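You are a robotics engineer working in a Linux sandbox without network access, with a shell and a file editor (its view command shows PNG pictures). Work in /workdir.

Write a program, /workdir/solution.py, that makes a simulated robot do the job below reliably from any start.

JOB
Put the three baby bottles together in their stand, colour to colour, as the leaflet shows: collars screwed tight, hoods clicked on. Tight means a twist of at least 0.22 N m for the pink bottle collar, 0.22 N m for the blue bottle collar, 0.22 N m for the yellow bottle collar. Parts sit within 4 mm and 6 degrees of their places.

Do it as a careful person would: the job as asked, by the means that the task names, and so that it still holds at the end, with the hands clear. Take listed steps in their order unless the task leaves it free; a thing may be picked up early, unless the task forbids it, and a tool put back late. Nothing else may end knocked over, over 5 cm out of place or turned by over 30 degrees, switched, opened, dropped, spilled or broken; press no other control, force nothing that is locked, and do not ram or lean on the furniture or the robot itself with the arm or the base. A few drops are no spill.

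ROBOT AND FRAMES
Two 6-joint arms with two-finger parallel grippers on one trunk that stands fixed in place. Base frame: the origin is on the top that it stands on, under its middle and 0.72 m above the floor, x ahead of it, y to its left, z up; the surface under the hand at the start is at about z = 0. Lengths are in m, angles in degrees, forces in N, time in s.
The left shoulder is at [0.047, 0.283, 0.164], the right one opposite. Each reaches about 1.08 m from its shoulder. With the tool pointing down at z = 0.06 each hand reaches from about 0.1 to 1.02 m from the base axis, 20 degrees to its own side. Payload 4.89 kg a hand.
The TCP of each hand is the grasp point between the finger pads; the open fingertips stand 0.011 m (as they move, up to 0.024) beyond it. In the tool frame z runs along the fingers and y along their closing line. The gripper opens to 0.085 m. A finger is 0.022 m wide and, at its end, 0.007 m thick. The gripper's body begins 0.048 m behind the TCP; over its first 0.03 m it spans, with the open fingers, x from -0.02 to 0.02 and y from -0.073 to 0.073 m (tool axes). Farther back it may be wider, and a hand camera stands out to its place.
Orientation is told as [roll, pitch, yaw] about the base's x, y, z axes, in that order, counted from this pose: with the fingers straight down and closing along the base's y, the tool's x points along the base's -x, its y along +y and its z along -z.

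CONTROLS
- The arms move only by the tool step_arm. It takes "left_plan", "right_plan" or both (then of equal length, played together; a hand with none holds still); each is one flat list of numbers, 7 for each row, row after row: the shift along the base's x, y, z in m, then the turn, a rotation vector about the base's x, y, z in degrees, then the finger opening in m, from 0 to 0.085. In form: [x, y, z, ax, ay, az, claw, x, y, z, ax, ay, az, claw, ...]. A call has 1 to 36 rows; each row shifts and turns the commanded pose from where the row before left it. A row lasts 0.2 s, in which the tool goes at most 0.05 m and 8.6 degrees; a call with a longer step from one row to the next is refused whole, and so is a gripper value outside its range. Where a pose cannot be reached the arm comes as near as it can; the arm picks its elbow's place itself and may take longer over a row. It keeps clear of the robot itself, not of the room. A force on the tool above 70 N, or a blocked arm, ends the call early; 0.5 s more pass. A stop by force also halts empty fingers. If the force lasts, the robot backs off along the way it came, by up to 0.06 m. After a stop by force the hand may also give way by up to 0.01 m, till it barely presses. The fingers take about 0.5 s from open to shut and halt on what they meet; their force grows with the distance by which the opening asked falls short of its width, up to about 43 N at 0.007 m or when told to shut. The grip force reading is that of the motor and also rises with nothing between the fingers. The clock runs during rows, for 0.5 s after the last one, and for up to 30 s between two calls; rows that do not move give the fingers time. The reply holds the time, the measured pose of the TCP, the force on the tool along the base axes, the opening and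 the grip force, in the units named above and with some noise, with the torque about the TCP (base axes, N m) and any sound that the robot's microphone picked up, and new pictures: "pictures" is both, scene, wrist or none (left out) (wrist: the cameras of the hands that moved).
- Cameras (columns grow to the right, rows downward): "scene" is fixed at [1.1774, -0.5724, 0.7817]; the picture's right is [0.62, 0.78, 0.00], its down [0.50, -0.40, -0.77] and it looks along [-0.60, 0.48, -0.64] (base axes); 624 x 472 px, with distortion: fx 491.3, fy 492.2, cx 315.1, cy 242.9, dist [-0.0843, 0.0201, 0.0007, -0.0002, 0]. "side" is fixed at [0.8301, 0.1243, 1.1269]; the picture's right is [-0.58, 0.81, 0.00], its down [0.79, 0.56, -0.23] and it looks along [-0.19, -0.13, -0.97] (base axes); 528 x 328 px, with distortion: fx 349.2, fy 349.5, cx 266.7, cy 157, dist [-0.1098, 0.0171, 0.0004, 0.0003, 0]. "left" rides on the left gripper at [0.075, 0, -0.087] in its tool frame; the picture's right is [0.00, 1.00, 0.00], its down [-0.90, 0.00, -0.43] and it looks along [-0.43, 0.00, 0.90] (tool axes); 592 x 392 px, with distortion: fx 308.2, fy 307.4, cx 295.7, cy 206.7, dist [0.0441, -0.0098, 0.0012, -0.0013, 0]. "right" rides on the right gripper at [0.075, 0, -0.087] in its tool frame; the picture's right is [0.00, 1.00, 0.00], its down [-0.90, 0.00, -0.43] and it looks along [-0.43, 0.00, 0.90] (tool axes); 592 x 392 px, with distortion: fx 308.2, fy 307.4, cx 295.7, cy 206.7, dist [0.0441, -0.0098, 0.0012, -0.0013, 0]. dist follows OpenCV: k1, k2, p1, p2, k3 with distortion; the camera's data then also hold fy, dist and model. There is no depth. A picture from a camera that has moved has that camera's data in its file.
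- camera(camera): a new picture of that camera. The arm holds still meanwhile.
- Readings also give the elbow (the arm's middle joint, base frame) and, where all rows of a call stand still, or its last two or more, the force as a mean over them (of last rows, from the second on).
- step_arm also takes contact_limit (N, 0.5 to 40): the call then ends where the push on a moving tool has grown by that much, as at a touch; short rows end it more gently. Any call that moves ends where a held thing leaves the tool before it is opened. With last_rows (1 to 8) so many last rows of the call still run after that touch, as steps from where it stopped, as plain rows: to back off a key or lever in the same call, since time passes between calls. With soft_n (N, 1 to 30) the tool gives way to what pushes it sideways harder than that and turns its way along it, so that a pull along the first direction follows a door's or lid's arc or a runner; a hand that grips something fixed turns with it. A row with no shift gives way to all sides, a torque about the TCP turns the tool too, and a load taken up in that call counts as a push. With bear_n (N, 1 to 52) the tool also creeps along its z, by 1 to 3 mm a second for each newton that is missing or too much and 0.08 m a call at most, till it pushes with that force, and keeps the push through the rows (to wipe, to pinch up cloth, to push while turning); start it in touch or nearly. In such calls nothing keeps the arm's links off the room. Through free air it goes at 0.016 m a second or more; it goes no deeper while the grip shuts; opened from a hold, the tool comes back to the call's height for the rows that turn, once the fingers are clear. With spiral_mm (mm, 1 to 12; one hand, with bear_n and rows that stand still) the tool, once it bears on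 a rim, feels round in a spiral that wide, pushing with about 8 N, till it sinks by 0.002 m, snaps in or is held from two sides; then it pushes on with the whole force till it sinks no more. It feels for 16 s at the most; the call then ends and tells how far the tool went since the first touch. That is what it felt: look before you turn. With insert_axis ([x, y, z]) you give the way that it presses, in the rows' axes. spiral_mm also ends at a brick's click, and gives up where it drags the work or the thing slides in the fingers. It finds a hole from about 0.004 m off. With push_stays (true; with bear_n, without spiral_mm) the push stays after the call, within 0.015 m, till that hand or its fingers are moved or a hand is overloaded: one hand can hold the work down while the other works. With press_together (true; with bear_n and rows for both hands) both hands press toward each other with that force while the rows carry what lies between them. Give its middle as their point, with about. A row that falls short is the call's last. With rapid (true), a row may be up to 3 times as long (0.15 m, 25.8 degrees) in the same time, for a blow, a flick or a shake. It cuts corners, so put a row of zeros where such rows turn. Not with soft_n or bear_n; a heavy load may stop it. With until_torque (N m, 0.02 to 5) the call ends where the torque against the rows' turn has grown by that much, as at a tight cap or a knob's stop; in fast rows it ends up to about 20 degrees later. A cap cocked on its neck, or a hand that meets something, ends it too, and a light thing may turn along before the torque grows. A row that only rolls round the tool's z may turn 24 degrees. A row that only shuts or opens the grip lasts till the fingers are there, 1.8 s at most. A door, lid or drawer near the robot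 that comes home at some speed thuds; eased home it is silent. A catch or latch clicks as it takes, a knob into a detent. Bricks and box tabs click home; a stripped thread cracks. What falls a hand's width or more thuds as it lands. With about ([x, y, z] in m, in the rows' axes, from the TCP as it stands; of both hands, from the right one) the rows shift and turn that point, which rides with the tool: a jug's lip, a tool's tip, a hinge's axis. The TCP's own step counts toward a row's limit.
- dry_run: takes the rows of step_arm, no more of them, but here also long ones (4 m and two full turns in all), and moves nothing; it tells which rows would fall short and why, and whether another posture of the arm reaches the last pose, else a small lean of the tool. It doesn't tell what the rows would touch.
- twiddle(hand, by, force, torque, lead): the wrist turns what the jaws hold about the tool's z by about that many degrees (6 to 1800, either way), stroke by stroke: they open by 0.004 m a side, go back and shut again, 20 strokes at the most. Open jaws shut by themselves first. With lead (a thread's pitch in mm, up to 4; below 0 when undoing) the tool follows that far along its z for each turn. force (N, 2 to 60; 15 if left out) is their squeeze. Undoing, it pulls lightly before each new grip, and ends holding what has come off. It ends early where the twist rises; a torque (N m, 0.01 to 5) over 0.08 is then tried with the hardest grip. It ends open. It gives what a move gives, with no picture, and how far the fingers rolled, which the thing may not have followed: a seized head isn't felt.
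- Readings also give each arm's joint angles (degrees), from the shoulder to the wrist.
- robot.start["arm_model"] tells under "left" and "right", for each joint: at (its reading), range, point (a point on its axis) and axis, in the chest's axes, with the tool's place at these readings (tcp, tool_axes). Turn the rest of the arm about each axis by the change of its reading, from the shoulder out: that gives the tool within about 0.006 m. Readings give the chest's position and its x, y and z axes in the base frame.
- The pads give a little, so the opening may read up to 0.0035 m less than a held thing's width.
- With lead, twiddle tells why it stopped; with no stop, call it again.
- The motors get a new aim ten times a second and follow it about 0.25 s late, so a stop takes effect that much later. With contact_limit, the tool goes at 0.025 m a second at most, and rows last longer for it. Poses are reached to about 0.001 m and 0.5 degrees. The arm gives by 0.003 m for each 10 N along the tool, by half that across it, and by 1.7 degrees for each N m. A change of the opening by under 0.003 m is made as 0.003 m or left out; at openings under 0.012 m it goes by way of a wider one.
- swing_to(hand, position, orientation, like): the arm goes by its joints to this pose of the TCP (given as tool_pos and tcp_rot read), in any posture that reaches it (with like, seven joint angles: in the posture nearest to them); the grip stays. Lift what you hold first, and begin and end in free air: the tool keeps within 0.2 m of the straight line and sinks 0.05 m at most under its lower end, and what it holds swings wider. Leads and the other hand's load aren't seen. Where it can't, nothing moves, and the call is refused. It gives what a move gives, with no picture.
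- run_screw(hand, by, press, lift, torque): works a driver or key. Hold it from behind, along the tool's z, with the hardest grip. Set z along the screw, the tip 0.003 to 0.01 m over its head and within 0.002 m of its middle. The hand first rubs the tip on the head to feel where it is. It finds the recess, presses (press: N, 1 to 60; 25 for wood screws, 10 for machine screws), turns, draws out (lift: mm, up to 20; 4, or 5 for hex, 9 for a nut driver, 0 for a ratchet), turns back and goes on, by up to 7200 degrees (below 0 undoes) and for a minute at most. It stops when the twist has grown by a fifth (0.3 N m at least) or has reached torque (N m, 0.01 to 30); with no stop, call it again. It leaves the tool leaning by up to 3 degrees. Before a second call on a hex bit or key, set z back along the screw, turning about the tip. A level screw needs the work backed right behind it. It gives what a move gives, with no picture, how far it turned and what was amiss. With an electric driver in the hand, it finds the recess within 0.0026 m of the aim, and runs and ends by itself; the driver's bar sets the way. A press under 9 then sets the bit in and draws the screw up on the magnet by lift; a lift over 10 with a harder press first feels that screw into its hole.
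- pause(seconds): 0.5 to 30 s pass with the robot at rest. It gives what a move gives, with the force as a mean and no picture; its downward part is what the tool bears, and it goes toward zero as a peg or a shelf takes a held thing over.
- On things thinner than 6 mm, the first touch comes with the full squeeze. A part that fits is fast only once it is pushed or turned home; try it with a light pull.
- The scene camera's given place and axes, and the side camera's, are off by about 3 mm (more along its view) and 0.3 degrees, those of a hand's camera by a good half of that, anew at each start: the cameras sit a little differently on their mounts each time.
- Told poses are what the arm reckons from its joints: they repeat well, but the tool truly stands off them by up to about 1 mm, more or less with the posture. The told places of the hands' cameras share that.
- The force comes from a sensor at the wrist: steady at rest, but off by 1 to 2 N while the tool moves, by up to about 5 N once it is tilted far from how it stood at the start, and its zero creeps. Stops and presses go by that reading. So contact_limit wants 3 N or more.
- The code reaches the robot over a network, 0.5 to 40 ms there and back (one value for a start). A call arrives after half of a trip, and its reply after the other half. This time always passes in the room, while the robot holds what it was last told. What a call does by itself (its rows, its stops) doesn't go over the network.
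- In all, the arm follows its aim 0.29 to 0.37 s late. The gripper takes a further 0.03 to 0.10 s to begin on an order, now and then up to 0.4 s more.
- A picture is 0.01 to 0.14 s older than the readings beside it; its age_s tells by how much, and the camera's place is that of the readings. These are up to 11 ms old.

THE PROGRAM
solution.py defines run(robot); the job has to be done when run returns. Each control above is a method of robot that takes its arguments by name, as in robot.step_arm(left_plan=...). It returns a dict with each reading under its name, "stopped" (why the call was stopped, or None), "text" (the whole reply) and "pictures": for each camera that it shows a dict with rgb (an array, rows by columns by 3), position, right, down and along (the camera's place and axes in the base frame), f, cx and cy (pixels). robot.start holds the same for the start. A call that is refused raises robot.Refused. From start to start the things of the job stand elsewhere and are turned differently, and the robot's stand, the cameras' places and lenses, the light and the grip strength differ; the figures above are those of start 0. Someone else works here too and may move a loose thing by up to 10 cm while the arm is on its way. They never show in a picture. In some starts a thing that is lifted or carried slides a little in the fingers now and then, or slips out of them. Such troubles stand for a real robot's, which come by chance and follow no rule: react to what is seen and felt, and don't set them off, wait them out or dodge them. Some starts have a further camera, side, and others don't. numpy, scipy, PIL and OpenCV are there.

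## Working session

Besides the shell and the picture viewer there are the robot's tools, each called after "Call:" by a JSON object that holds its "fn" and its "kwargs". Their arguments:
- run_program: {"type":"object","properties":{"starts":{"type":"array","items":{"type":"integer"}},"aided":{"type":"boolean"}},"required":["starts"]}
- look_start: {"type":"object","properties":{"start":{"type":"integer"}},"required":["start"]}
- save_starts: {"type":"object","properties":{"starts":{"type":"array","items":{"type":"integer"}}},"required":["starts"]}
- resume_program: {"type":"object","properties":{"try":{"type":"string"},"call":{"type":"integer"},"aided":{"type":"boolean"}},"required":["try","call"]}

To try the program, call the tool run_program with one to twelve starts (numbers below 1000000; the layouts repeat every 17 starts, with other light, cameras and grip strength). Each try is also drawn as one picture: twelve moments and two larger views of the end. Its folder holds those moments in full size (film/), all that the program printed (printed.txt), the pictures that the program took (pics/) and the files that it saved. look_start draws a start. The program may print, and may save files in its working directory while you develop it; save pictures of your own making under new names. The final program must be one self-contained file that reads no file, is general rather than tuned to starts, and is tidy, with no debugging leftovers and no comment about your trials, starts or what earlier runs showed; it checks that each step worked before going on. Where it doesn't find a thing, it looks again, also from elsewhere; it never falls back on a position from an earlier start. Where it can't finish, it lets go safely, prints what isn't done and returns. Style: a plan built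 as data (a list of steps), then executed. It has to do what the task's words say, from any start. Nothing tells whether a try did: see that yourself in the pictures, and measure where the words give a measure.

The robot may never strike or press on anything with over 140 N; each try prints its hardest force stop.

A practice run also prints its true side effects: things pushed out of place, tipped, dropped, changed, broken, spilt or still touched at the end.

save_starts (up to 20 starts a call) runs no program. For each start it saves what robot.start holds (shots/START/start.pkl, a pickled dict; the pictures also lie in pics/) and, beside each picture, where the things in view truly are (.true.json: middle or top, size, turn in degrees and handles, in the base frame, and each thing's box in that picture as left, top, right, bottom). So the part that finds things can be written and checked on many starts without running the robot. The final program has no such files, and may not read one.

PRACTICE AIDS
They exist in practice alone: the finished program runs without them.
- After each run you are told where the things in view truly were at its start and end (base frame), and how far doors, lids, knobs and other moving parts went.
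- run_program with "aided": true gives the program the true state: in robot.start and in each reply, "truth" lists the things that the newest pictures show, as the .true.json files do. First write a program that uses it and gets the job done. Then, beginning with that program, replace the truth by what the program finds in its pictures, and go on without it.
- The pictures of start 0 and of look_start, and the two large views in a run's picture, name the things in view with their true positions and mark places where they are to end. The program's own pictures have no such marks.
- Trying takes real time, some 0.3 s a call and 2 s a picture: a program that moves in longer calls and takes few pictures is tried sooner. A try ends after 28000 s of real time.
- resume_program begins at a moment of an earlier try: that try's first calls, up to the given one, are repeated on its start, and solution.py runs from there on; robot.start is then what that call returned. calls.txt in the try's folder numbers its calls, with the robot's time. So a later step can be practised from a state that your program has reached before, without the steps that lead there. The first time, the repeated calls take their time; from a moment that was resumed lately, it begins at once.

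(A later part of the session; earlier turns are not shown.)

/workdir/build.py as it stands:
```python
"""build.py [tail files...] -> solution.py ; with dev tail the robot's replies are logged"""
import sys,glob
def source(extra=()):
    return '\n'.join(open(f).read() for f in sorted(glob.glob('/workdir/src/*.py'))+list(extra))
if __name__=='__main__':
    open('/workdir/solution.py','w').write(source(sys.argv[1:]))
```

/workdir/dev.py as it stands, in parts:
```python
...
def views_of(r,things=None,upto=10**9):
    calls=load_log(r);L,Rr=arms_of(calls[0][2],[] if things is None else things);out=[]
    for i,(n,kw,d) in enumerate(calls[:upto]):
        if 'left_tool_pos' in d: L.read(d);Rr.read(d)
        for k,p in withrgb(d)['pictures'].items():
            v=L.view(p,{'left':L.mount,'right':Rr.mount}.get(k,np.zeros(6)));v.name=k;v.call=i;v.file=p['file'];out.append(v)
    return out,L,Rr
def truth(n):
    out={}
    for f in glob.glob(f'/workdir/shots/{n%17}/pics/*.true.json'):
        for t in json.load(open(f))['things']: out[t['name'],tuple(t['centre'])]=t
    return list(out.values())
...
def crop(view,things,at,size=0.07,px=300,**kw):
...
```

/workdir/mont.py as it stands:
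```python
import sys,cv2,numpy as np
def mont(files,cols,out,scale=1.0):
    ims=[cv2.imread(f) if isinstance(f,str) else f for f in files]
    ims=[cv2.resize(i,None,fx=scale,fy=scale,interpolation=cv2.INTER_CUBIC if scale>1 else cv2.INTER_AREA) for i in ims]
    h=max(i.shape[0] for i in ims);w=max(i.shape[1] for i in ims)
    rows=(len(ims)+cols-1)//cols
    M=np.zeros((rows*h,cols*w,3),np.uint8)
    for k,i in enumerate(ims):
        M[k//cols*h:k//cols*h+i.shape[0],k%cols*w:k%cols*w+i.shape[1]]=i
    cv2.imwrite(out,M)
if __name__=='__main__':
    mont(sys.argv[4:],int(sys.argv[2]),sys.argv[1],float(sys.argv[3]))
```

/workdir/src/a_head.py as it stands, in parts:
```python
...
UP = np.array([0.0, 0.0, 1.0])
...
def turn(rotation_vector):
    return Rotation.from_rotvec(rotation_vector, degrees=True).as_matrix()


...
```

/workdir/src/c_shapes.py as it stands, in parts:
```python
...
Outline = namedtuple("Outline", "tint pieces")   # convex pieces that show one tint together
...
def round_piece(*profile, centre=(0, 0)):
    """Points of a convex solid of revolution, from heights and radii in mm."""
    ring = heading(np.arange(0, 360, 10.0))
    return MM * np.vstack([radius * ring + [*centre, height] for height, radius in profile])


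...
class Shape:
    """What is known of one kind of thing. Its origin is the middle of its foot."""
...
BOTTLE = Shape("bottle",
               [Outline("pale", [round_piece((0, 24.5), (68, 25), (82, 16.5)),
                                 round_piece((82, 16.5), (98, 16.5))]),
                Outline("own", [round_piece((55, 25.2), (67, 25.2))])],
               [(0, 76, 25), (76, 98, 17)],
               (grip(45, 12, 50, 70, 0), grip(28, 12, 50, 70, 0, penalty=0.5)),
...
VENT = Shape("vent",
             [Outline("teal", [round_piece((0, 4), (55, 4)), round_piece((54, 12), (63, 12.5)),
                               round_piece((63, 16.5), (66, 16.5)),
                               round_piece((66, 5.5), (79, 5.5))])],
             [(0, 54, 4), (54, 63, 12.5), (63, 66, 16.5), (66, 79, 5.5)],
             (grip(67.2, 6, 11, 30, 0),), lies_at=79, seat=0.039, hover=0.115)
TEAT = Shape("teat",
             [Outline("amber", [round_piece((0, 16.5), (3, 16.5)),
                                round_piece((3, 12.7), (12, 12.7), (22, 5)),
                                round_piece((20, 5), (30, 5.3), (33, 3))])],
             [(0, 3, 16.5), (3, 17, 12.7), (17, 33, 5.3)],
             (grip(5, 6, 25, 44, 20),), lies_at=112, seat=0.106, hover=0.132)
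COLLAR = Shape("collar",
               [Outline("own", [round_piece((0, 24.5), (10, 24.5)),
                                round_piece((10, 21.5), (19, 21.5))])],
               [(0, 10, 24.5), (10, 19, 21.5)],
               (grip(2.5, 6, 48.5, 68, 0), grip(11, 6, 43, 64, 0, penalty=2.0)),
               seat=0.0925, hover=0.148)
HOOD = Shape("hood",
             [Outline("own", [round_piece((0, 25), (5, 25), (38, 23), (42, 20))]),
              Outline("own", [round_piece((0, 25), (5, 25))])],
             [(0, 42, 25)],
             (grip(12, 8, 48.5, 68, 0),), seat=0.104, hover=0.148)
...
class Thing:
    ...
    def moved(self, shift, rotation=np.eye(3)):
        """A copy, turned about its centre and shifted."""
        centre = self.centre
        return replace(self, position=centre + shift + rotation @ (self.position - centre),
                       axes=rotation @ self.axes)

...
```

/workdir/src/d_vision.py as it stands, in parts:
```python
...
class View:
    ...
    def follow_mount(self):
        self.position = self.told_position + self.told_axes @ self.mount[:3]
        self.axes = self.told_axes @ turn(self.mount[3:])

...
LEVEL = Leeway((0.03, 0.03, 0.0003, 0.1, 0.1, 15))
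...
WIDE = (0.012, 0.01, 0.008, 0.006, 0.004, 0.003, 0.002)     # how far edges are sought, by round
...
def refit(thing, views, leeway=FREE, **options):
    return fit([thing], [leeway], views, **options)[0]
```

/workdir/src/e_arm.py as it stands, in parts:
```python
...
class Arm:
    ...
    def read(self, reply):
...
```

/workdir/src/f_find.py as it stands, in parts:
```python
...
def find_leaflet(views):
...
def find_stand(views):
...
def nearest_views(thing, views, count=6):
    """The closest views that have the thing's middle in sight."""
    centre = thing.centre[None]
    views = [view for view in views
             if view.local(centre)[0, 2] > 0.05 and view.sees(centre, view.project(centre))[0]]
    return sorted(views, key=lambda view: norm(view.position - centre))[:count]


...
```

```bash
cd /workdir && cat src/f_find.py; cat dev.py; cat dev_close.py; cat dev_log.py
```

```text
# ---------------------------------------------------------------------------- finding things

def grid_points(xs, ys, z):
    return block_piece(xs, ys, (z,))


def find_leaflet(views):
    inside = grid_points(np.linspace(-190, 190, 8), np.linspace(20, 280, 6), 0)
    outside = np.vstack([grid_points((-240, 240), np.linspace(20, 280, 6), 0),
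                         grid_points(np.linspace(-190, 190, 8), (-25, 325), 0)])
    poses = [Thing(LEAFLET, "", 0.005 * UP, turn(yaw * UP) @ turn([LEAFLET_LEAN, 0, 0]))
             for yaw in range(0, 360, 5)]
    volume = Volume(views, 0.01, np.arange(-0.02, 0.3, 0.02), (-0.3, -0.9), (1.0, 0.9))
    guesses = volume.search(poses, lambda pose: [("pale", 1, pose.place(inside)),
                                                 ("pale", -1, pose.place(outside))], 0.05, 0.15)[:3]
    fits = [refit(guess, views, LEANING, reaches=(0.03, 0.02, 0.012, 0.008, 0.005))
            for guess in guesses]
    return max(zip(guesses, fits), key=lambda pair: pair[0].support + pair[1].support,
               default=(None, None))[1]


def find_stand(views):
    inside = grid_points((-120, -45, 45, 120), (-30, 0, 30), 22)
    outside = grid_points(np.linspace(-120, 120, 6), (-58, 58), 22)

    def marks(pose):
        return [("pale", 1, pose.place(inside)), ("pale", -1, pose.place(outside)),
                *((colour, 0.5, pose.place(np.vstack([grid_points((x - 8, x + 8), (y,), 5),
                                                      grid_points((x - 10, x + 10), (-32,), 22)])))
                  for colour, (x, y) in SOCKETS.items())]

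    poses = [Thing(STAND, "", np.zeros(3), turn(yaw * UP)) for yaw in range(0, 360, 4)]
    guesses = Volume(views, 0.005, (0.005, 0.022)).search(poses, marks, 0.05, 0.8)
    return refit(guesses[0], views, LEVEL, reaches=(0.012, 0.008, 0.005, 0.003)) if guesses else None


def nearest_views(thing, views, count=6):
    """The closest views that have the thing's middle in sight."""
    centre = thing.centre[None]
    views = [view for view in views
             if view.local(centre)[0, 2] > 0.05 and view.sees(centre, view.project(centre))[0]]
    return sorted(views, key=lambda view: norm(view.position - centre))[:count]


def overlap(a, b):
    """How deep a part reaches into another thing."""
    spheres = a.spheres()
    return -clearance(spheres[:, :3], spheres[:, 3], b.obstacles(), floor=-1.0)


def find_boards(volume, views):
    def rim(x, y):
        return np.vstack([grid_points((-x, x), np.linspace(-y, y, 12), 10),
                          grid_points(np.linspace(-x, x, 12), (-y, y), 10)])

    poses = [Thing(BOARD, "", np.zeros(3), turn(yaw * UP)) for yaw in range(0, 180, 2)]
    guesses = volume.search(poses, lambda pose: [("light", 1, pose.place(rim(133, 115))),
                                                 ("light", -1, pose.place(rim(144, 126)))],
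                            0.2, 0.2)
    return [refit(guess, nearest_views(guess, views), LEVEL) for guess in guesses[:2]]


def find_posts(volume, views, boards):
    """Posts are told by their dark holes, in a ring of wood."""
    pose = Thing(POST, "", 0.01 * UP, np.eye(3))
    ring = round_piece((28, 8.5))[::4]
    guesses = volume.search([pose], lambda _: [("dark", 1, pose.place(0.028 * UP[None])),
                                               ("dark", -1, pose.place(ring)),
                                               ("wood", 0.5, pose.place(ring))], 0.02, 0.6)
    return [guess for guess in guesses
            if any(board.obstacles()[0].distance(guess.position) < 0.002 for board in boards)]


def resting_poses(shape, colour):
    """Upright, on its side in any direction, and upside down."""
    def rest(yaw, tilt):
        thing = Thing(shape, colour, np.zeros(3), turn(yaw * UP) @ turn([0, tilt, 0]))
        return thing.moved([*-thing.centre[:2], 0.005 - thing.lowest])

    return [rest(0, 0)], [rest(yaw, shape.lies_at) for yaw in range(0, 360, 12)], [rest(0, 180)]


def part_marks(pose):
    """Its tint within it, and none of that beside it."""
    ring = heading(np.arange(0, 360, 45.0))
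    inside, beside = [], []
    for low, high, radius in MM * np.array(pose.shape.solids):
        for height in np.linspace(low, high, int((high - low) / 0.015) + 3)[1:-1]:
            inside.append(height * UP + (0.7 * radius * ring if radius > 0.01 else ring[:1] * 0))
            beside.append(height * UP + (radius + 0.012) * ring[np.abs(ring @ pose.axes[2]) < 0.5])
    tint, _ = pose.outlines()[0]
    marks = [(tint, 1, pose.place(np.vstack(inside))), (tint, -0.5, pose.place(np.vstack(beside)))]
    if pose.shape is BOTTLE:
        marks.append((pose.colour, 1.5, pose.place(0.061 * UP + 0.024 * ring)))
    return marks


def merit(part):
    """How believable a fitted part is: well seen, resting on something, and rather upright."""
    floating = max(part.lowest - 0.025, -0.003 - part.lowest, 0)
    return part.support - 20 * floating - 0.02 * part.tilt / 90


def find_parts(volume, views, wanted, known):
    """Look for the wanted parts, each a shape and a colour, among things already known."""
    def free(part, others):
        return all(overlap(part, other) < 0.008 for other in others if other.shape is not BOARD)

    candidates = []
    for shape, colour in dict.fromkeys(wanted):
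        for poses in resting_poses(shape, colour):
            guesses = [guess for guess in volume.search(poses, part_marks, 0.02, 0.15)
                       if free(guess.moved(0.015 * UP), known)]
            for guess in guesses[:2 + wanted.count((shape, colour))]:
                candidates.append(refit(guess, nearest_views(guess, views), reaches=WIDE))
    found, wanted = [], list(wanted)
    for part in sorted(candidates, key=merit, reverse=True):
        if merit(part) > 0.35 and (part.shape, part.colour) in wanted and free(part, known + found):
            wanted.remove((part.shape, part.colour))
            found.append(part)
    find_parts.candidates = candidates
    return found
"""dev helpers: exec'd source + replay of logged runs"""
import build,pickle,time,sys,json,glob,os
exec(compile(build.source(),'src','exec'))
from mont import mont
np.set_printoptions(precision=4,suppress=True,linewidth=160)
def rundir(r): return r if os.path.isdir(r) else sorted(glob.glob(f'/workdir/runs/{r}*'))[-1]
def load_log(r):
    d=rundir(r);calls=pickle.load(open(d+'/log.pkl','rb'))
    files={}
    for f in sorted(glob.glob(d+'/pics/*.png'),key=lambda f:int(os.path.basename(f).split('_')[0])): files.setdefault(f[:-4].split('_')[-1],[]).append(f)
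    for c in calls:
        for k,p in c[2]['pictures'].items(): p['file']=files[k].pop(0)
    return calls
def withrgb(d):
    d=dict(d);d['pictures']={k:dict(p,rgb=cv2.imread(p['file'])[...,::-1].copy()) for k,p in d['pictures'].items()};return d
class End(BaseException): pass
class Replay:
    class Refused(Exception): pass
    def __init__(s,r,stop=10**9): s.calls=load_log(r);s.start=withrgb(s.calls[0][2]);s.i=0;s.stop=stop
    def __getattr__(s,name):
        def call(**kw):
            s.i+=1
            if s.i>=min(len(s.calls),s.stop): raise End('end of log')
            n,k,d=s.calls[s.i]
            if n!=name or set(k)!=set(kw): raise End(f'diverged at {s.i}: {name}{list(kw)} vs {n}{list(k)}')
            return withrgb(d)
        return call
def arms_of(start,things):
    class R: pass
    r=R();r.start=start
    L,Rr=Arm(r,'left',things),Arm(r,'right',things);L.other,Rr.other=Rr,L
    return L,Rr
def views_of(r,things=None,upto=10**9):
    calls=load_log(r);L,Rr=arms_of(calls[0][2],[] if things is None else things);out=[]
    for i,(n,kw,d) in enumerate(calls[:upto]):
        if 'left_tool_pos' in d: L.read(d);Rr.read(d)
        for k,p in withrgb(d)['pictures'].items():
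            v=L.view(p,{'left':L.mount,'right':Rr.mount}.get(k,np.zeros(6)));v.name=k;v.call=i;v.file=p['file'];out.append(v)
    return out,L,Rr
def truth(n):
    out={}
    for f in glob.glob(f'/workdir/shots/{n%17}/pics/*.true.json'):
        for t in json.load(open(f))['things']: out[t['name'],tuple(t['centre'])]=t
    return list(out.values())
def draw(view,things,col=(0,255,0),scale=1,mask=True):
    im=np.clip(view.rgb,0,255).astype(np.uint8)[...,::-1].copy()
    if mask: im[view.hidden>0]=im[view.hidden>0]//2+np.array([60,0,0],np.uint8)
    if scale!=1: im=cv2.resize(im,None,fx=scale,fy=scale,interpolation=cv2.INTER_CUBIC)
    for t in things:
        if t is None: continue
        for o in t.outlines():
            for p in view.project(view.trace(o.pieces,2.5)[0]):
                x,y=np.round((p+0.5)*scale-0.5).astype(int);im[max(y,0):max(y+1+(scale>2),0),max(x,0):max(x+1+(scale>2),0)]=col
    return im
def crop(view,things,at,size=0.07,px=300,**kw):
    c=view.project(at);h=size*view.focal[0]/view.local(at)[2];sc=px/(2*h)
    M=np.array([[sc,0,px/2-sc*c[0]],[0,sc,px/2-sc*c[1]]])
    im=np.clip(view.rgb,0,255).astype(np.uint8)[...,::-1].copy();im[view.hidden>0]=im[view.hidden>0]//2+np.array([60,0,0],np.uint8)
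    im=cv2.warpAffine(im,M,(px,px),flags=cv2.INTER_CUBIC)
    for t,col in zip(things,[(0,255,0),(255,0,255),(0,0,255)]*9):
        for o in t.outlines():
            for p in view.project(view.trace(o.pieces,2.5)[0]):
                x,y=np.round(M@[*p,1]).astype(int);im[max(y,0):max(y+1,0),max(x,0):max(x+2,0)]=col
    return im
RUNS=['016_start17','016_start18','016_start19','016_start21','016_start24','016_start25','016_start30','016_start33','015_start11']
def surveyed(r):
    things=[];vs,L,Rr=views_of(r,things,upto=60)
    lf=find_leaflet(vs[:7]);st=find_stand(vs[:7]);st=replace(st,position=st.position*[1,1,0]);things+=[lf,st]
    for a in (L,Rr):
        mine=[v for v in vs[7:] if v.name==a.side][:4]
        if mine: st2=refit(st,mine,Leeway((.03,.03,.0003,.1,.1,15)),calibrate=True,reaches=(0.015,0.01,0.006,0.004,0.003,0.002,0.0015))
    m=L.mount.copy(),Rr.mount.copy()
    vs=[v for v in vs if v.name in ('left','right')]
    for v in vs: v.follow_mount();v.screens=[lf.obstacles()[0]]
    things[:]=[refit(lf,vs,LEANING),st2]
    return vs,things,L,Rr
def start_of(r): return int(r.split('start')[-1].split('_')[0])
ALL=[(s,c if s in (BOTTLE,COLLAR,HOOD) else '') for s in (BOTTLE,VENT,TEAT,COLLAR,HOOD) for c in COLOURS]
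def match(p,tr):
    name={'bottle':p.colour+' feeding bottle','vent':'vent tube','teat':'bottle teat','collar':p.colour+' bottle collar','hood':p.colour+' bottle hood','stand':'bottle stand'}[p.shape.name]
    return min((t for t in tr if t['name']==name),key=lambda t:norm(t['centre']-p.centre))
def run(robot):
    things=[];L,Rr=arms=Arm(robot,'left',things),Arm(robot,'right',things);L.other,Rr.other=Rr,L
    mounts={a.side:a.mount for a in arms}
    views=[L.view(p,mounts.get(k,np.zeros(6))) for k,p in robot.start['pictures'].items()]
    for a in arms:
        head,lean,*_,spin=a.posture
        lean=min(lean,0)
        a.follow([a.posture,np.array([head,lean,65-lean,25,90,spin])])
    views+=[a.picture() for a in arms]+[L.view(robot.camera(camera='scene')['pictures']['scene'],np.zeros(6))]
    lf=find_leaflet(views);things.append(lf)
    st=find_stand(views);things.append(st)
    for a in arms: a.settle_in()
    T={(t['name'],tuple(t['centre'])):t for t in robot.start['truth']}.values()
    for a,names in zip(arms,(('pink bottle collar','blue bottle hood','yellow bottle hood','yellow bottle collar'),('pink feeding bottle','yellow feeding bottle','vent tube','bottle teat'))):
        a.other.park()
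        mine=[]
        for tilt in (35,10,45,25):
            mine.append(a.look(st.centre,0.28,tilt,unlike=mine,without=[st]))
        for n in names:
            t=min((t for t in T if t['name']==n),key=lambda t:t['tilt']);mine=[]
            for tilt in (30,30,65):
                mine.append(a.look(np.array(t['centre']),0.22,tilt,unlike=mine))

import pickle as _pickle, traceback as _tb
class _Logged:
    def __init__(s,robot):
        s._r=robot;s.start=robot.start;s.Refused=robot.Refused;s.calls=[('start',{},s._strip(robot.start))]
    def _strip(s,d):
        d=dict(d);d['pictures']={k:{a:b for a,b in p.items() if a!='rgb'} for k,p in d.get('pictures',{}).items()};return d
    def __getattr__(s,name):
        def call(**kw):
            d=getattr(s._r,name)(**kw);s.calls.append((name,kw,s._strip(d)));return d
        return call
_run=run
def run(robot):
    log=_Logged(robot)
    try: _run(log)
    except Exception: _tb.print_exc()
    finally: _pickle.dump(log.calls,open('log.pkl','wb'))
```

```bash
cd /workdir; ls runs; cat runs/017_start5/calls.txt | head -80; python3 -c "
import json,glob
f=sorted(glob.glob('shots/5/pics/*.true.json'))[0]
print(open(f).read()[:2500])"
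```

```text
002_start1
003_start0
004_start5
005_start5
006_start5
007_start5
008_start5
009_start5
012_start5
013_start5
014_start5
015_start0
015_start11
016_start17
016_start18
016_start19
016_start21
016_start24
016_start25
016_start30
016_start33
017_start5
1 2.3 s step_arm
2 4.8 s step_arm
3 4.8 s camera
4 4.9 s camera
5 4.9 s camera
6 8.6 s step_arm
7 12.1 s step_arm
8 12.1 s camera
9 13.7 s step_arm
10 13.7 s camera
11 17.8 s step_arm
12 17.8 s camera
13 20.2 s step_arm
14 20.2 s camera
15 23.3 s step_arm
16 23.4 s camera
17 26.7 s step_arm
18 26.7 s camera
19 31.9 s step_arm
20 31.9 s camera
21 33.6 s step_arm
22 33.6 s camera
23 37.0 s step_arm
24 37.0 s camera
25 40.9 s step_arm
26 40.9 s camera
27 42.9 s step_arm
28 42.9 s camera
29 46.2 s step_arm
30 46.2 s camera
31 53.2 s step_arm
32 53.2 s camera
33 56.1 s step_arm
34 56.2 s camera
35 59.5 s step_arm
36 59.5 s camera
37 65.9 s step_arm
38 65.9 s camera
39 69.4 s step_arm
40 72.5 s step_arm
41 72.5 s camera
42 73.9 s step_arm
43 73.9 s camera
44 78.1 s step_arm
45 78.1 s camera
46 80.4 s step_arm
47 80.4 s camera
48 82.4 s step_arm
49 82.4 s camera
50 85.7 s step_arm
51 85.8 s camera
52 91.1 s step_arm
53 91.1 s camera
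54 93.1 s step_arm
55 93.1 s camera
56 98.4 s step_arm
57 98.4 s camera
58 101.8 s step_arm
59 101.8 s camera
60 103.7 s step_arm
61 103.7 s camera
62 107.0 s step_arm
63 107.1 s camera
64 113.0 s step_arm
65 113.0 s camera
66 114.8 s step_arm
67 114.8 s camera
68 118.7 s step_arm
69 118.7 s camera
70 122.5 s step_arm
71 122.5 s camera
{"time_s": 0.0, "things": [{"name": "bottle stand", "centre": [0.439, -0.03, 0.011], "size": [0.255, 0.085, 0.022], "yaw": 82.0, "tilt": 0, "foot_top_z": [0.0, 0.022], "box": [-27, -6, 212, 104]}, {"name": "pink feeding bottle", "centre": [0.369, -0.215, 0.059], "size": [0.05, 0.05, 0.098], "yaw": 133.0, "tilt": 0, "foot_top_z": [0.01, 0.108]}, {"name": "vent tube", "centre": [0.377, -0.385, 0.021], "size": [0.033, 0.033, 0.079], "yaw": -17.0, "tilt": 79, "foot_top_z": [-0.007, 0.048]}, {"name": "bottle teat", "centre": [0.584, -0.396, 0.027], "size": [0.033, 0.033, 0.033], "yaw": 92.0, "tilt": 0, "foot_top_z": [0.01, 0.043]}, {"name": "blue feeding bottle", "centre": [0.566, -0.33, 0.059], "size": [0.05, 0.05, 0.098], "yaw": 175.0, "tilt": 0, "foot_top_z": [0.01, 0.108]}, {"name": "vent tube", "centre": [0.491, -0.318, 0.05], "size": [0.033, 0.033, 0.079], "yaw": 92.0, "tilt": 0, "foot_top_z": [0.01, 0.089]}, {"name": "bottle teat", "centre": [0.646, -0.384, 0.021], "size": [0.033, 0.033, 0.033], "yaw": -151.0, "tilt": 20, "foot_top_z": [-0.002, 0.044]}, {"name": "yellow feeding bottle", "centre": [0.391, -0.322, 0.059], "size": [0.05, 0.05, 0.098], "yaw": 92.0, "tilt": 0, "foot_top_z": [0.01, 0.108]}, {"name": "vent tube", "centre": [0.513, -0.243, 0.021], "size": [0.033, 0.033, 0.079], "yaw": -31.0, "tilt": 79, "foot_top_z": [-0.01, 0.051]}, {"name": "bottle teat", "centre": [0.635, -0.184, 0.021], "size": [0.033, 0.033, 0.033], "yaw":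 -84.0, "tilt": 21, "foot_top_z": [-0.002, 0.045], "box": [-16, 197, 21, 226]}, {"name": "pink bottle collar", "centre": [0.503, 0.401, 0.015], "size": [0.049, 0.049, 0.019], "yaw": 52.0, "tilt": 14, "foot_top_z": [-0.003, 0.033], "box": [460, 83, 509, 130]}, {"name": "pink bottle hood", "centre": [0.351, 0.244, 0.027], "size": [0.05, 0.05, 0.042], "yaw": -82.0, "tilt": 18, "foot_top_z": [-0.001, 0.056]}, {"name": "blue bottle collar", "centre": [0.588, 0.374, 0.02], "size": [0.049, 0.049, 0.019], "yaw": 49.0, "tilt": 0, "foot_top_z": [0.01, 0.029], "box": [423, 159, 468, 199]}, {"name": "blue bottle hood", "centre": [0.47, 0.252, 0.031], "size": [0.05, 0.05, 0.042], "yaw": -36.0, "tilt": 0, "foot_top_z": [0.01, 0.052], "box": [330, 49, 383, 103]}, {"name": "yellow bottle collar", "centre": [0.609, 0.224, 0.02], "size": [0.049, 0.049, 0.019], "yaw": 65.0, "tilt": 0, "foot_top_z": [0.01, 0.029], "box": [303, 176, 342, 214]}, {"name": "yellow bottle hood", "centre": [0.415, 0.36, 0.031], "size": [0.05, 0.05, 0.042], "yaw": -
```

View /workdir/start0/pics/000_scene.png

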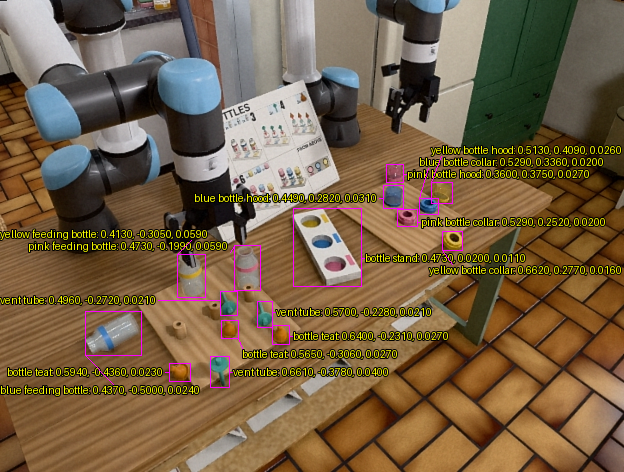

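```bash
cd /workdir && cat > t6.py <<'EOF'
from dev import *
r='017_start5'
things=[];vs,L,Rr=views_of(r,things)
print([(v.name,v.call) for v in vs])
lf=find_leaflet(vs[:7]);st=find_stand(vs[:7]);st=replace(st,position=st.position*[1,1,0])
tr=truth(5)
S={'pink bottle collar':(COLLAR,'pink'),'blue bottle hood':(HOOD,'blue'),'yellow bottle hood':(HOOD,'yellow'),'yellow bottle collar':(COLLAR,'yellow'),'pink feeding bottle':(BOTTLE,'pink'),'yellow feeding bottle':(BOTTLE,'yellow'),'vent tube':(VENT,''),'bottle teat':(TEAT,'')}
sets={}
for a,names in zip((L,Rr),(list(S)[:4],list(S)[4:])):
    mine=[v for v in vs[7:] if v.name==a.side]
    s=refit(st,mine[:4],LEVEL,calibrate=True,reaches=(0.015,0.01,0.006,0.004,0.003,0.002,0.0015))
    print(a.side,a.mount,s.position,s.support)
    for v in mine: v.follow_mount()
    for i,n in enumerate(names):
        t=min((t for t in tr if t['name']==n),key=lambda t:t['tilt'])
        sets[n]=(t,mine[4+3*i:7+3*i])
if __name__=='__main__':
  ims=[]
  for n,(t,v3) in sets.items():
    sh,c=S[n];p=Thing(sh,c,np.zeros(3),np.eye(3));p=p.moved(np.array(t['centre'])-p.centre)
    f=refit(p,v3)
    print(n,t['centre'],t['tilt'],t['foot_top_z'],'fit',(f.centre-t['centre'])*1e3,round(f.tilt,1),round(f.support,2))
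    for v in v3: ims.append(crop(v,[f],f.centre,size=max(sh.height*0.65,0.035),px=330))
  cv2.imwrite('v/a.png',np.vstack([np.hstack(ims[i:i+3]) for i in range(0,12,3)]))
  cv2.imwrite('v/b.png',np.vstack([np.hstack(ims[i:i+3]) for i in range(12,24,3)]))
EOF
python3 t6.py
```

```text
[('scene', 0), ('right', 0), ('left', 0), ('side', 0), ('left', 3), ('right', 4), ('scene', 5), ('left', 8), ('left', 10), ('left', 12), ('left', 14), ('left', 16), ('left', 18), ('left', 20), ('left', 22), ('left', 24), ('left', 26), ('left', 28), ('left', 30), ('left', 32), ('left', 34), ('left', 36), ('left', 38), ('right', 41), ('right', 43), ('right', 45), ('right', 47), ('right', 49), ('right', 51), ('right', 53), ('right', 55), ('right', 57), ('right', 59), ('right', 61), ('right', 63), ('right', 65), ('right', 67), ('right', 69), ('right', 71)]
left [ 0.0012 -0.0011  0.0009 -0.0664  0.0809 -0.1614] [ 0.439  -0.0304  0.    ] 0.8979482886109748
right [ 0.0003  0.0006 -0.0007 -0.0917 -0.0278  0.1014] [ 0.4388 -0.0312  0.    ] 0.8818769656833989
pink bottle collar [0.503, 0.401, 0.015] 14 [-0.003, 0.033] fit [ 0.1292 -0.0722 -1.0912] 14.0 0.8
blue bottle hood [0.47, 0.252, 0.031] 0 [0.01, 0.052] fit [ 0.1147 -0.3306  0.3363] 0.3 0.75
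yellow bottle hood [0.415, 0.36, 0.031] 0 [0.01, 0.052] fit [0.3504 0.3904 0.4508] 0.9 0.62
yellow bottle collar [0.609, 0.224, 0.02] 0 [0.01, 0.029] fit [ 0.0166 -0.7366 -2.0785] 4.9 0.74
pink feeding bottle [0.369, -0.215, 0.059] 0 [0.01, 0.108] fit [-0.0686 -0.8044  2.8467] 0.2 0.43
yellow feeding bottle [0.391, -0.322, 0.059] 0 [0.01, 0.108] fit [-0.3955 -1.7526  0.6287] 0.8 0.45
vent tube [0.491, -0.318, 0.05] 0 [0.01, 0.089] fit [ 0.0194 -0.5978  0.2963] 0.9 0.6
bottle teat [0.584, -0.396, 0.027] 0 [0.01, 0.043] fit [-0.5219 -0.7963 -1.0493] 1.5 0.49
```

View /workdir/v/a.png

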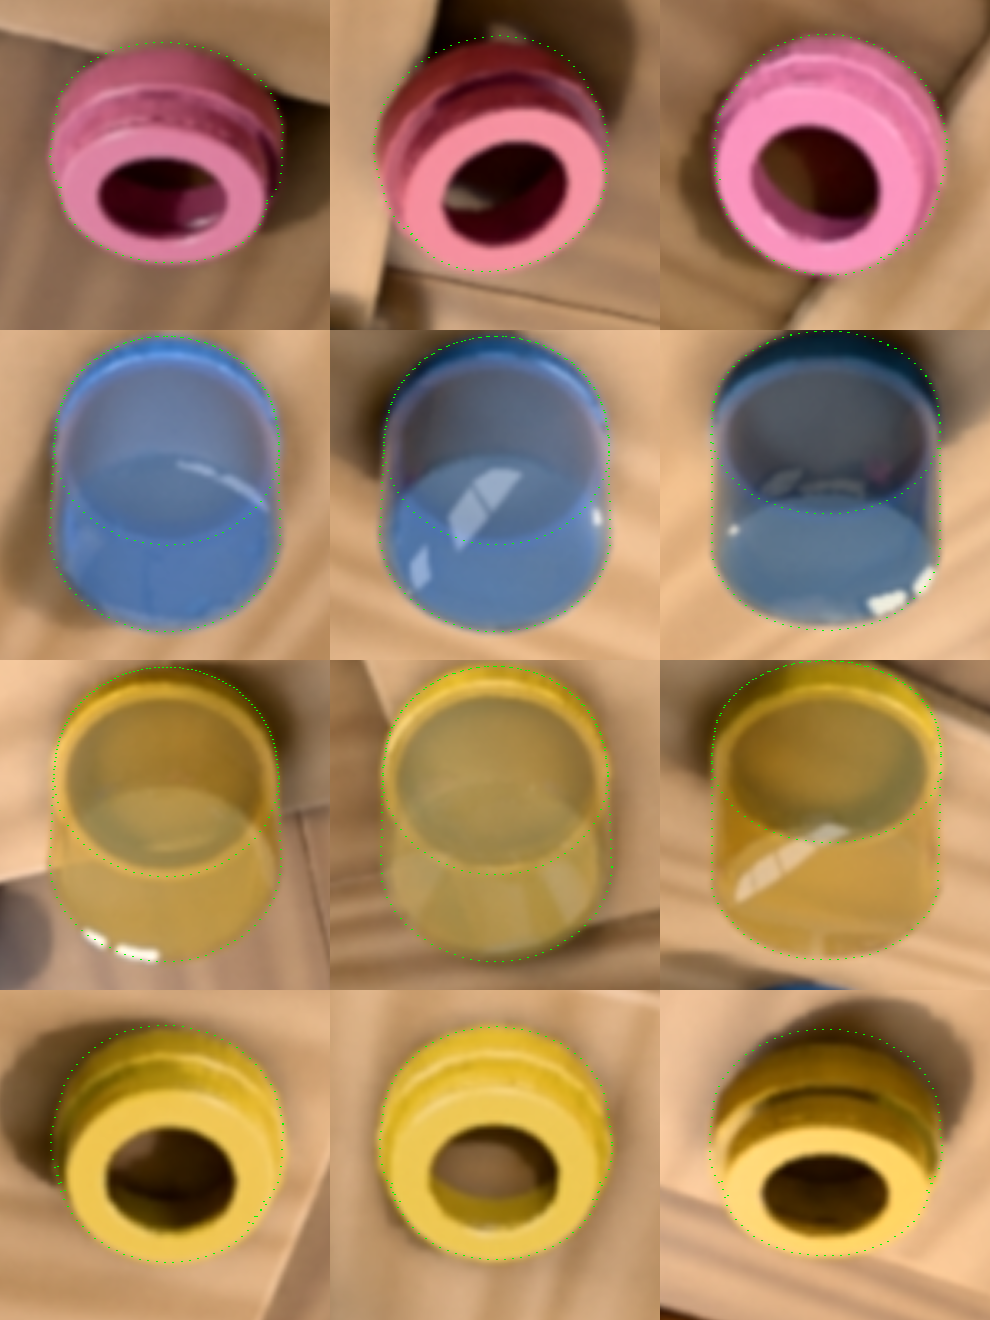

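View /workdir/v/b.png

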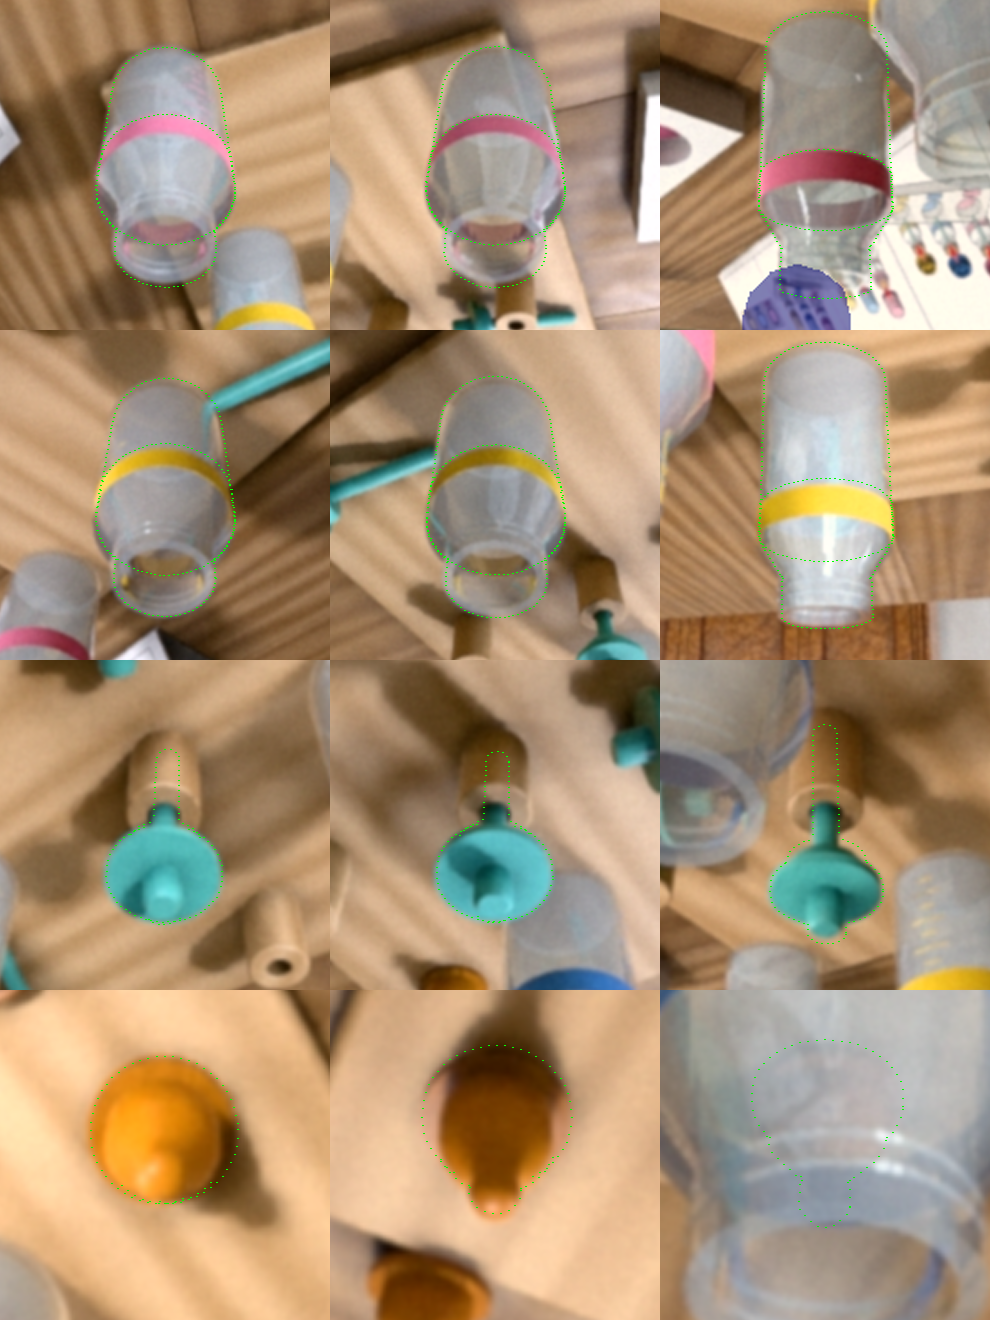

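```bash
cd /workdir && cat > t7.py <<'EOF'
from t6 import *
def rings(v,t,prof,size,px=500):
    base=np.array([*t['centre'][:2],t['foot_top_z'][0]])
    sh=Shape('x',[Outline('own',[round_piece((z,r))]) for z,r in prof],[(0,1,1)])
    return crop(v,[Thing(sh,'pink',base,np.eye(3))],np.array(t['centre']),size=size,px=px)
ims=[]
t,v3=sets['yellow feeding bottle'];ims+=[rings(v3[k],t,[(0,24.5),(55,25),(67,25),(82,16.5),(98,16.5),(98,13)],0.062) for k in (2,0)]
t,v3=sets['pink feeding bottle'];ims+=[rings(v3[k],t,[(0,24.5),(55,25),(67,25),(82,16.5),(98,16.5),(98,13)],0.062) for k in (2,)]
t,v3=sets['vent tube'];ims+=[rings(v3[k],t,[(28,11.5),(54,12),(66,16.5),(79,5.5)],0.05) for k in (2,)]
t,v3=sets['yellow bottle collar'];ims+=[rings(v3[k],t,[(0,24.5),(10,24.5),(19,21.5),(19,13.5)],0.03) for k in (1,2)]
cv2.imwrite('v/a.png',np.vstack([np.hstack(ims[i:i+3]) for i in range(0,6,3)]))
EOF
python3 t7.py >/dev/null
```

```text
(no output)
```

View /workdir/v/a.png

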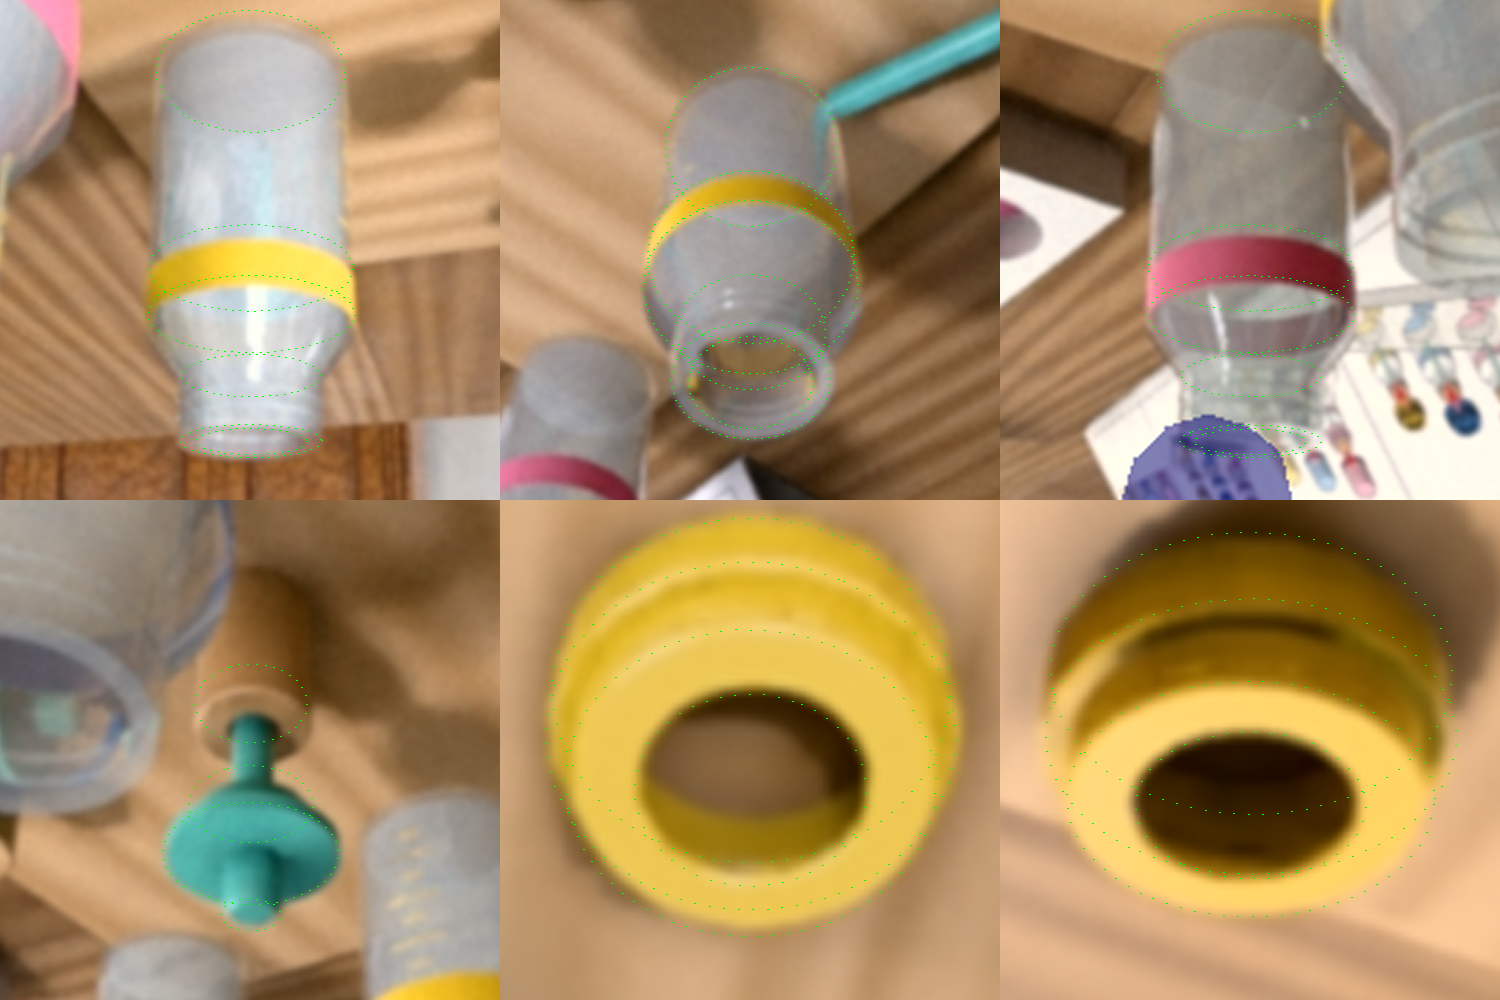

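```bash
cd /workdir && cat > t8.py <<'EOF'
from t6 import *
import t6
ims=[]
allv=[v for v in vs[7:] if v.name=='right']
for t in tr:
    if t['name'] in('vent tube','bottle teat') and t['tilt']>0:
        sh=VENT if t['name']=='vent tube' else TEAT
        c=np.array(t['centre'])
        p=Thing(sh,'',np.zeros(3),np.eye(3));p=p.moved(c-p.centre)
        near=nearest_views(p,allv,6)
        best=max((refit(p.moved(np.zeros(3),turn(y*UP)@turn([0,t['tilt'],0])),near,reaches=WIDE) for y in range(0,360,30)),key=lambda f:f.support)
        print(t['name'],t['tilt'],(best.centre-c)*1e3,best.tilt,best.support)
        for v in near[:3]: ims.append(crop(v,[best],c,size=sh.height*0.62+0.005,px=380))
cv2.imwrite('v/a.png',np.vstack([np.hstack(ims[i:i+3]) for i in range(0,len(ims),3)]))
EOF
python3 t8.py | tail -4
```

```text
vent tube 79 [ 0.1175 -1.2022  0.1518] 79.01530372787049 0.5816908811923374
bottle teat 20 [-0.5924 -1.1138  0.0277] 20.295013263036665 0.5098477167045168
vent tube 79 [-1.0966 -1.5889 -0.1568] 78.69554447149726 0.6016166446571741
bottle teat 21 [-0.2032 -1.4441  0.0646] 20.91203302644434 0.6973119910331919
```

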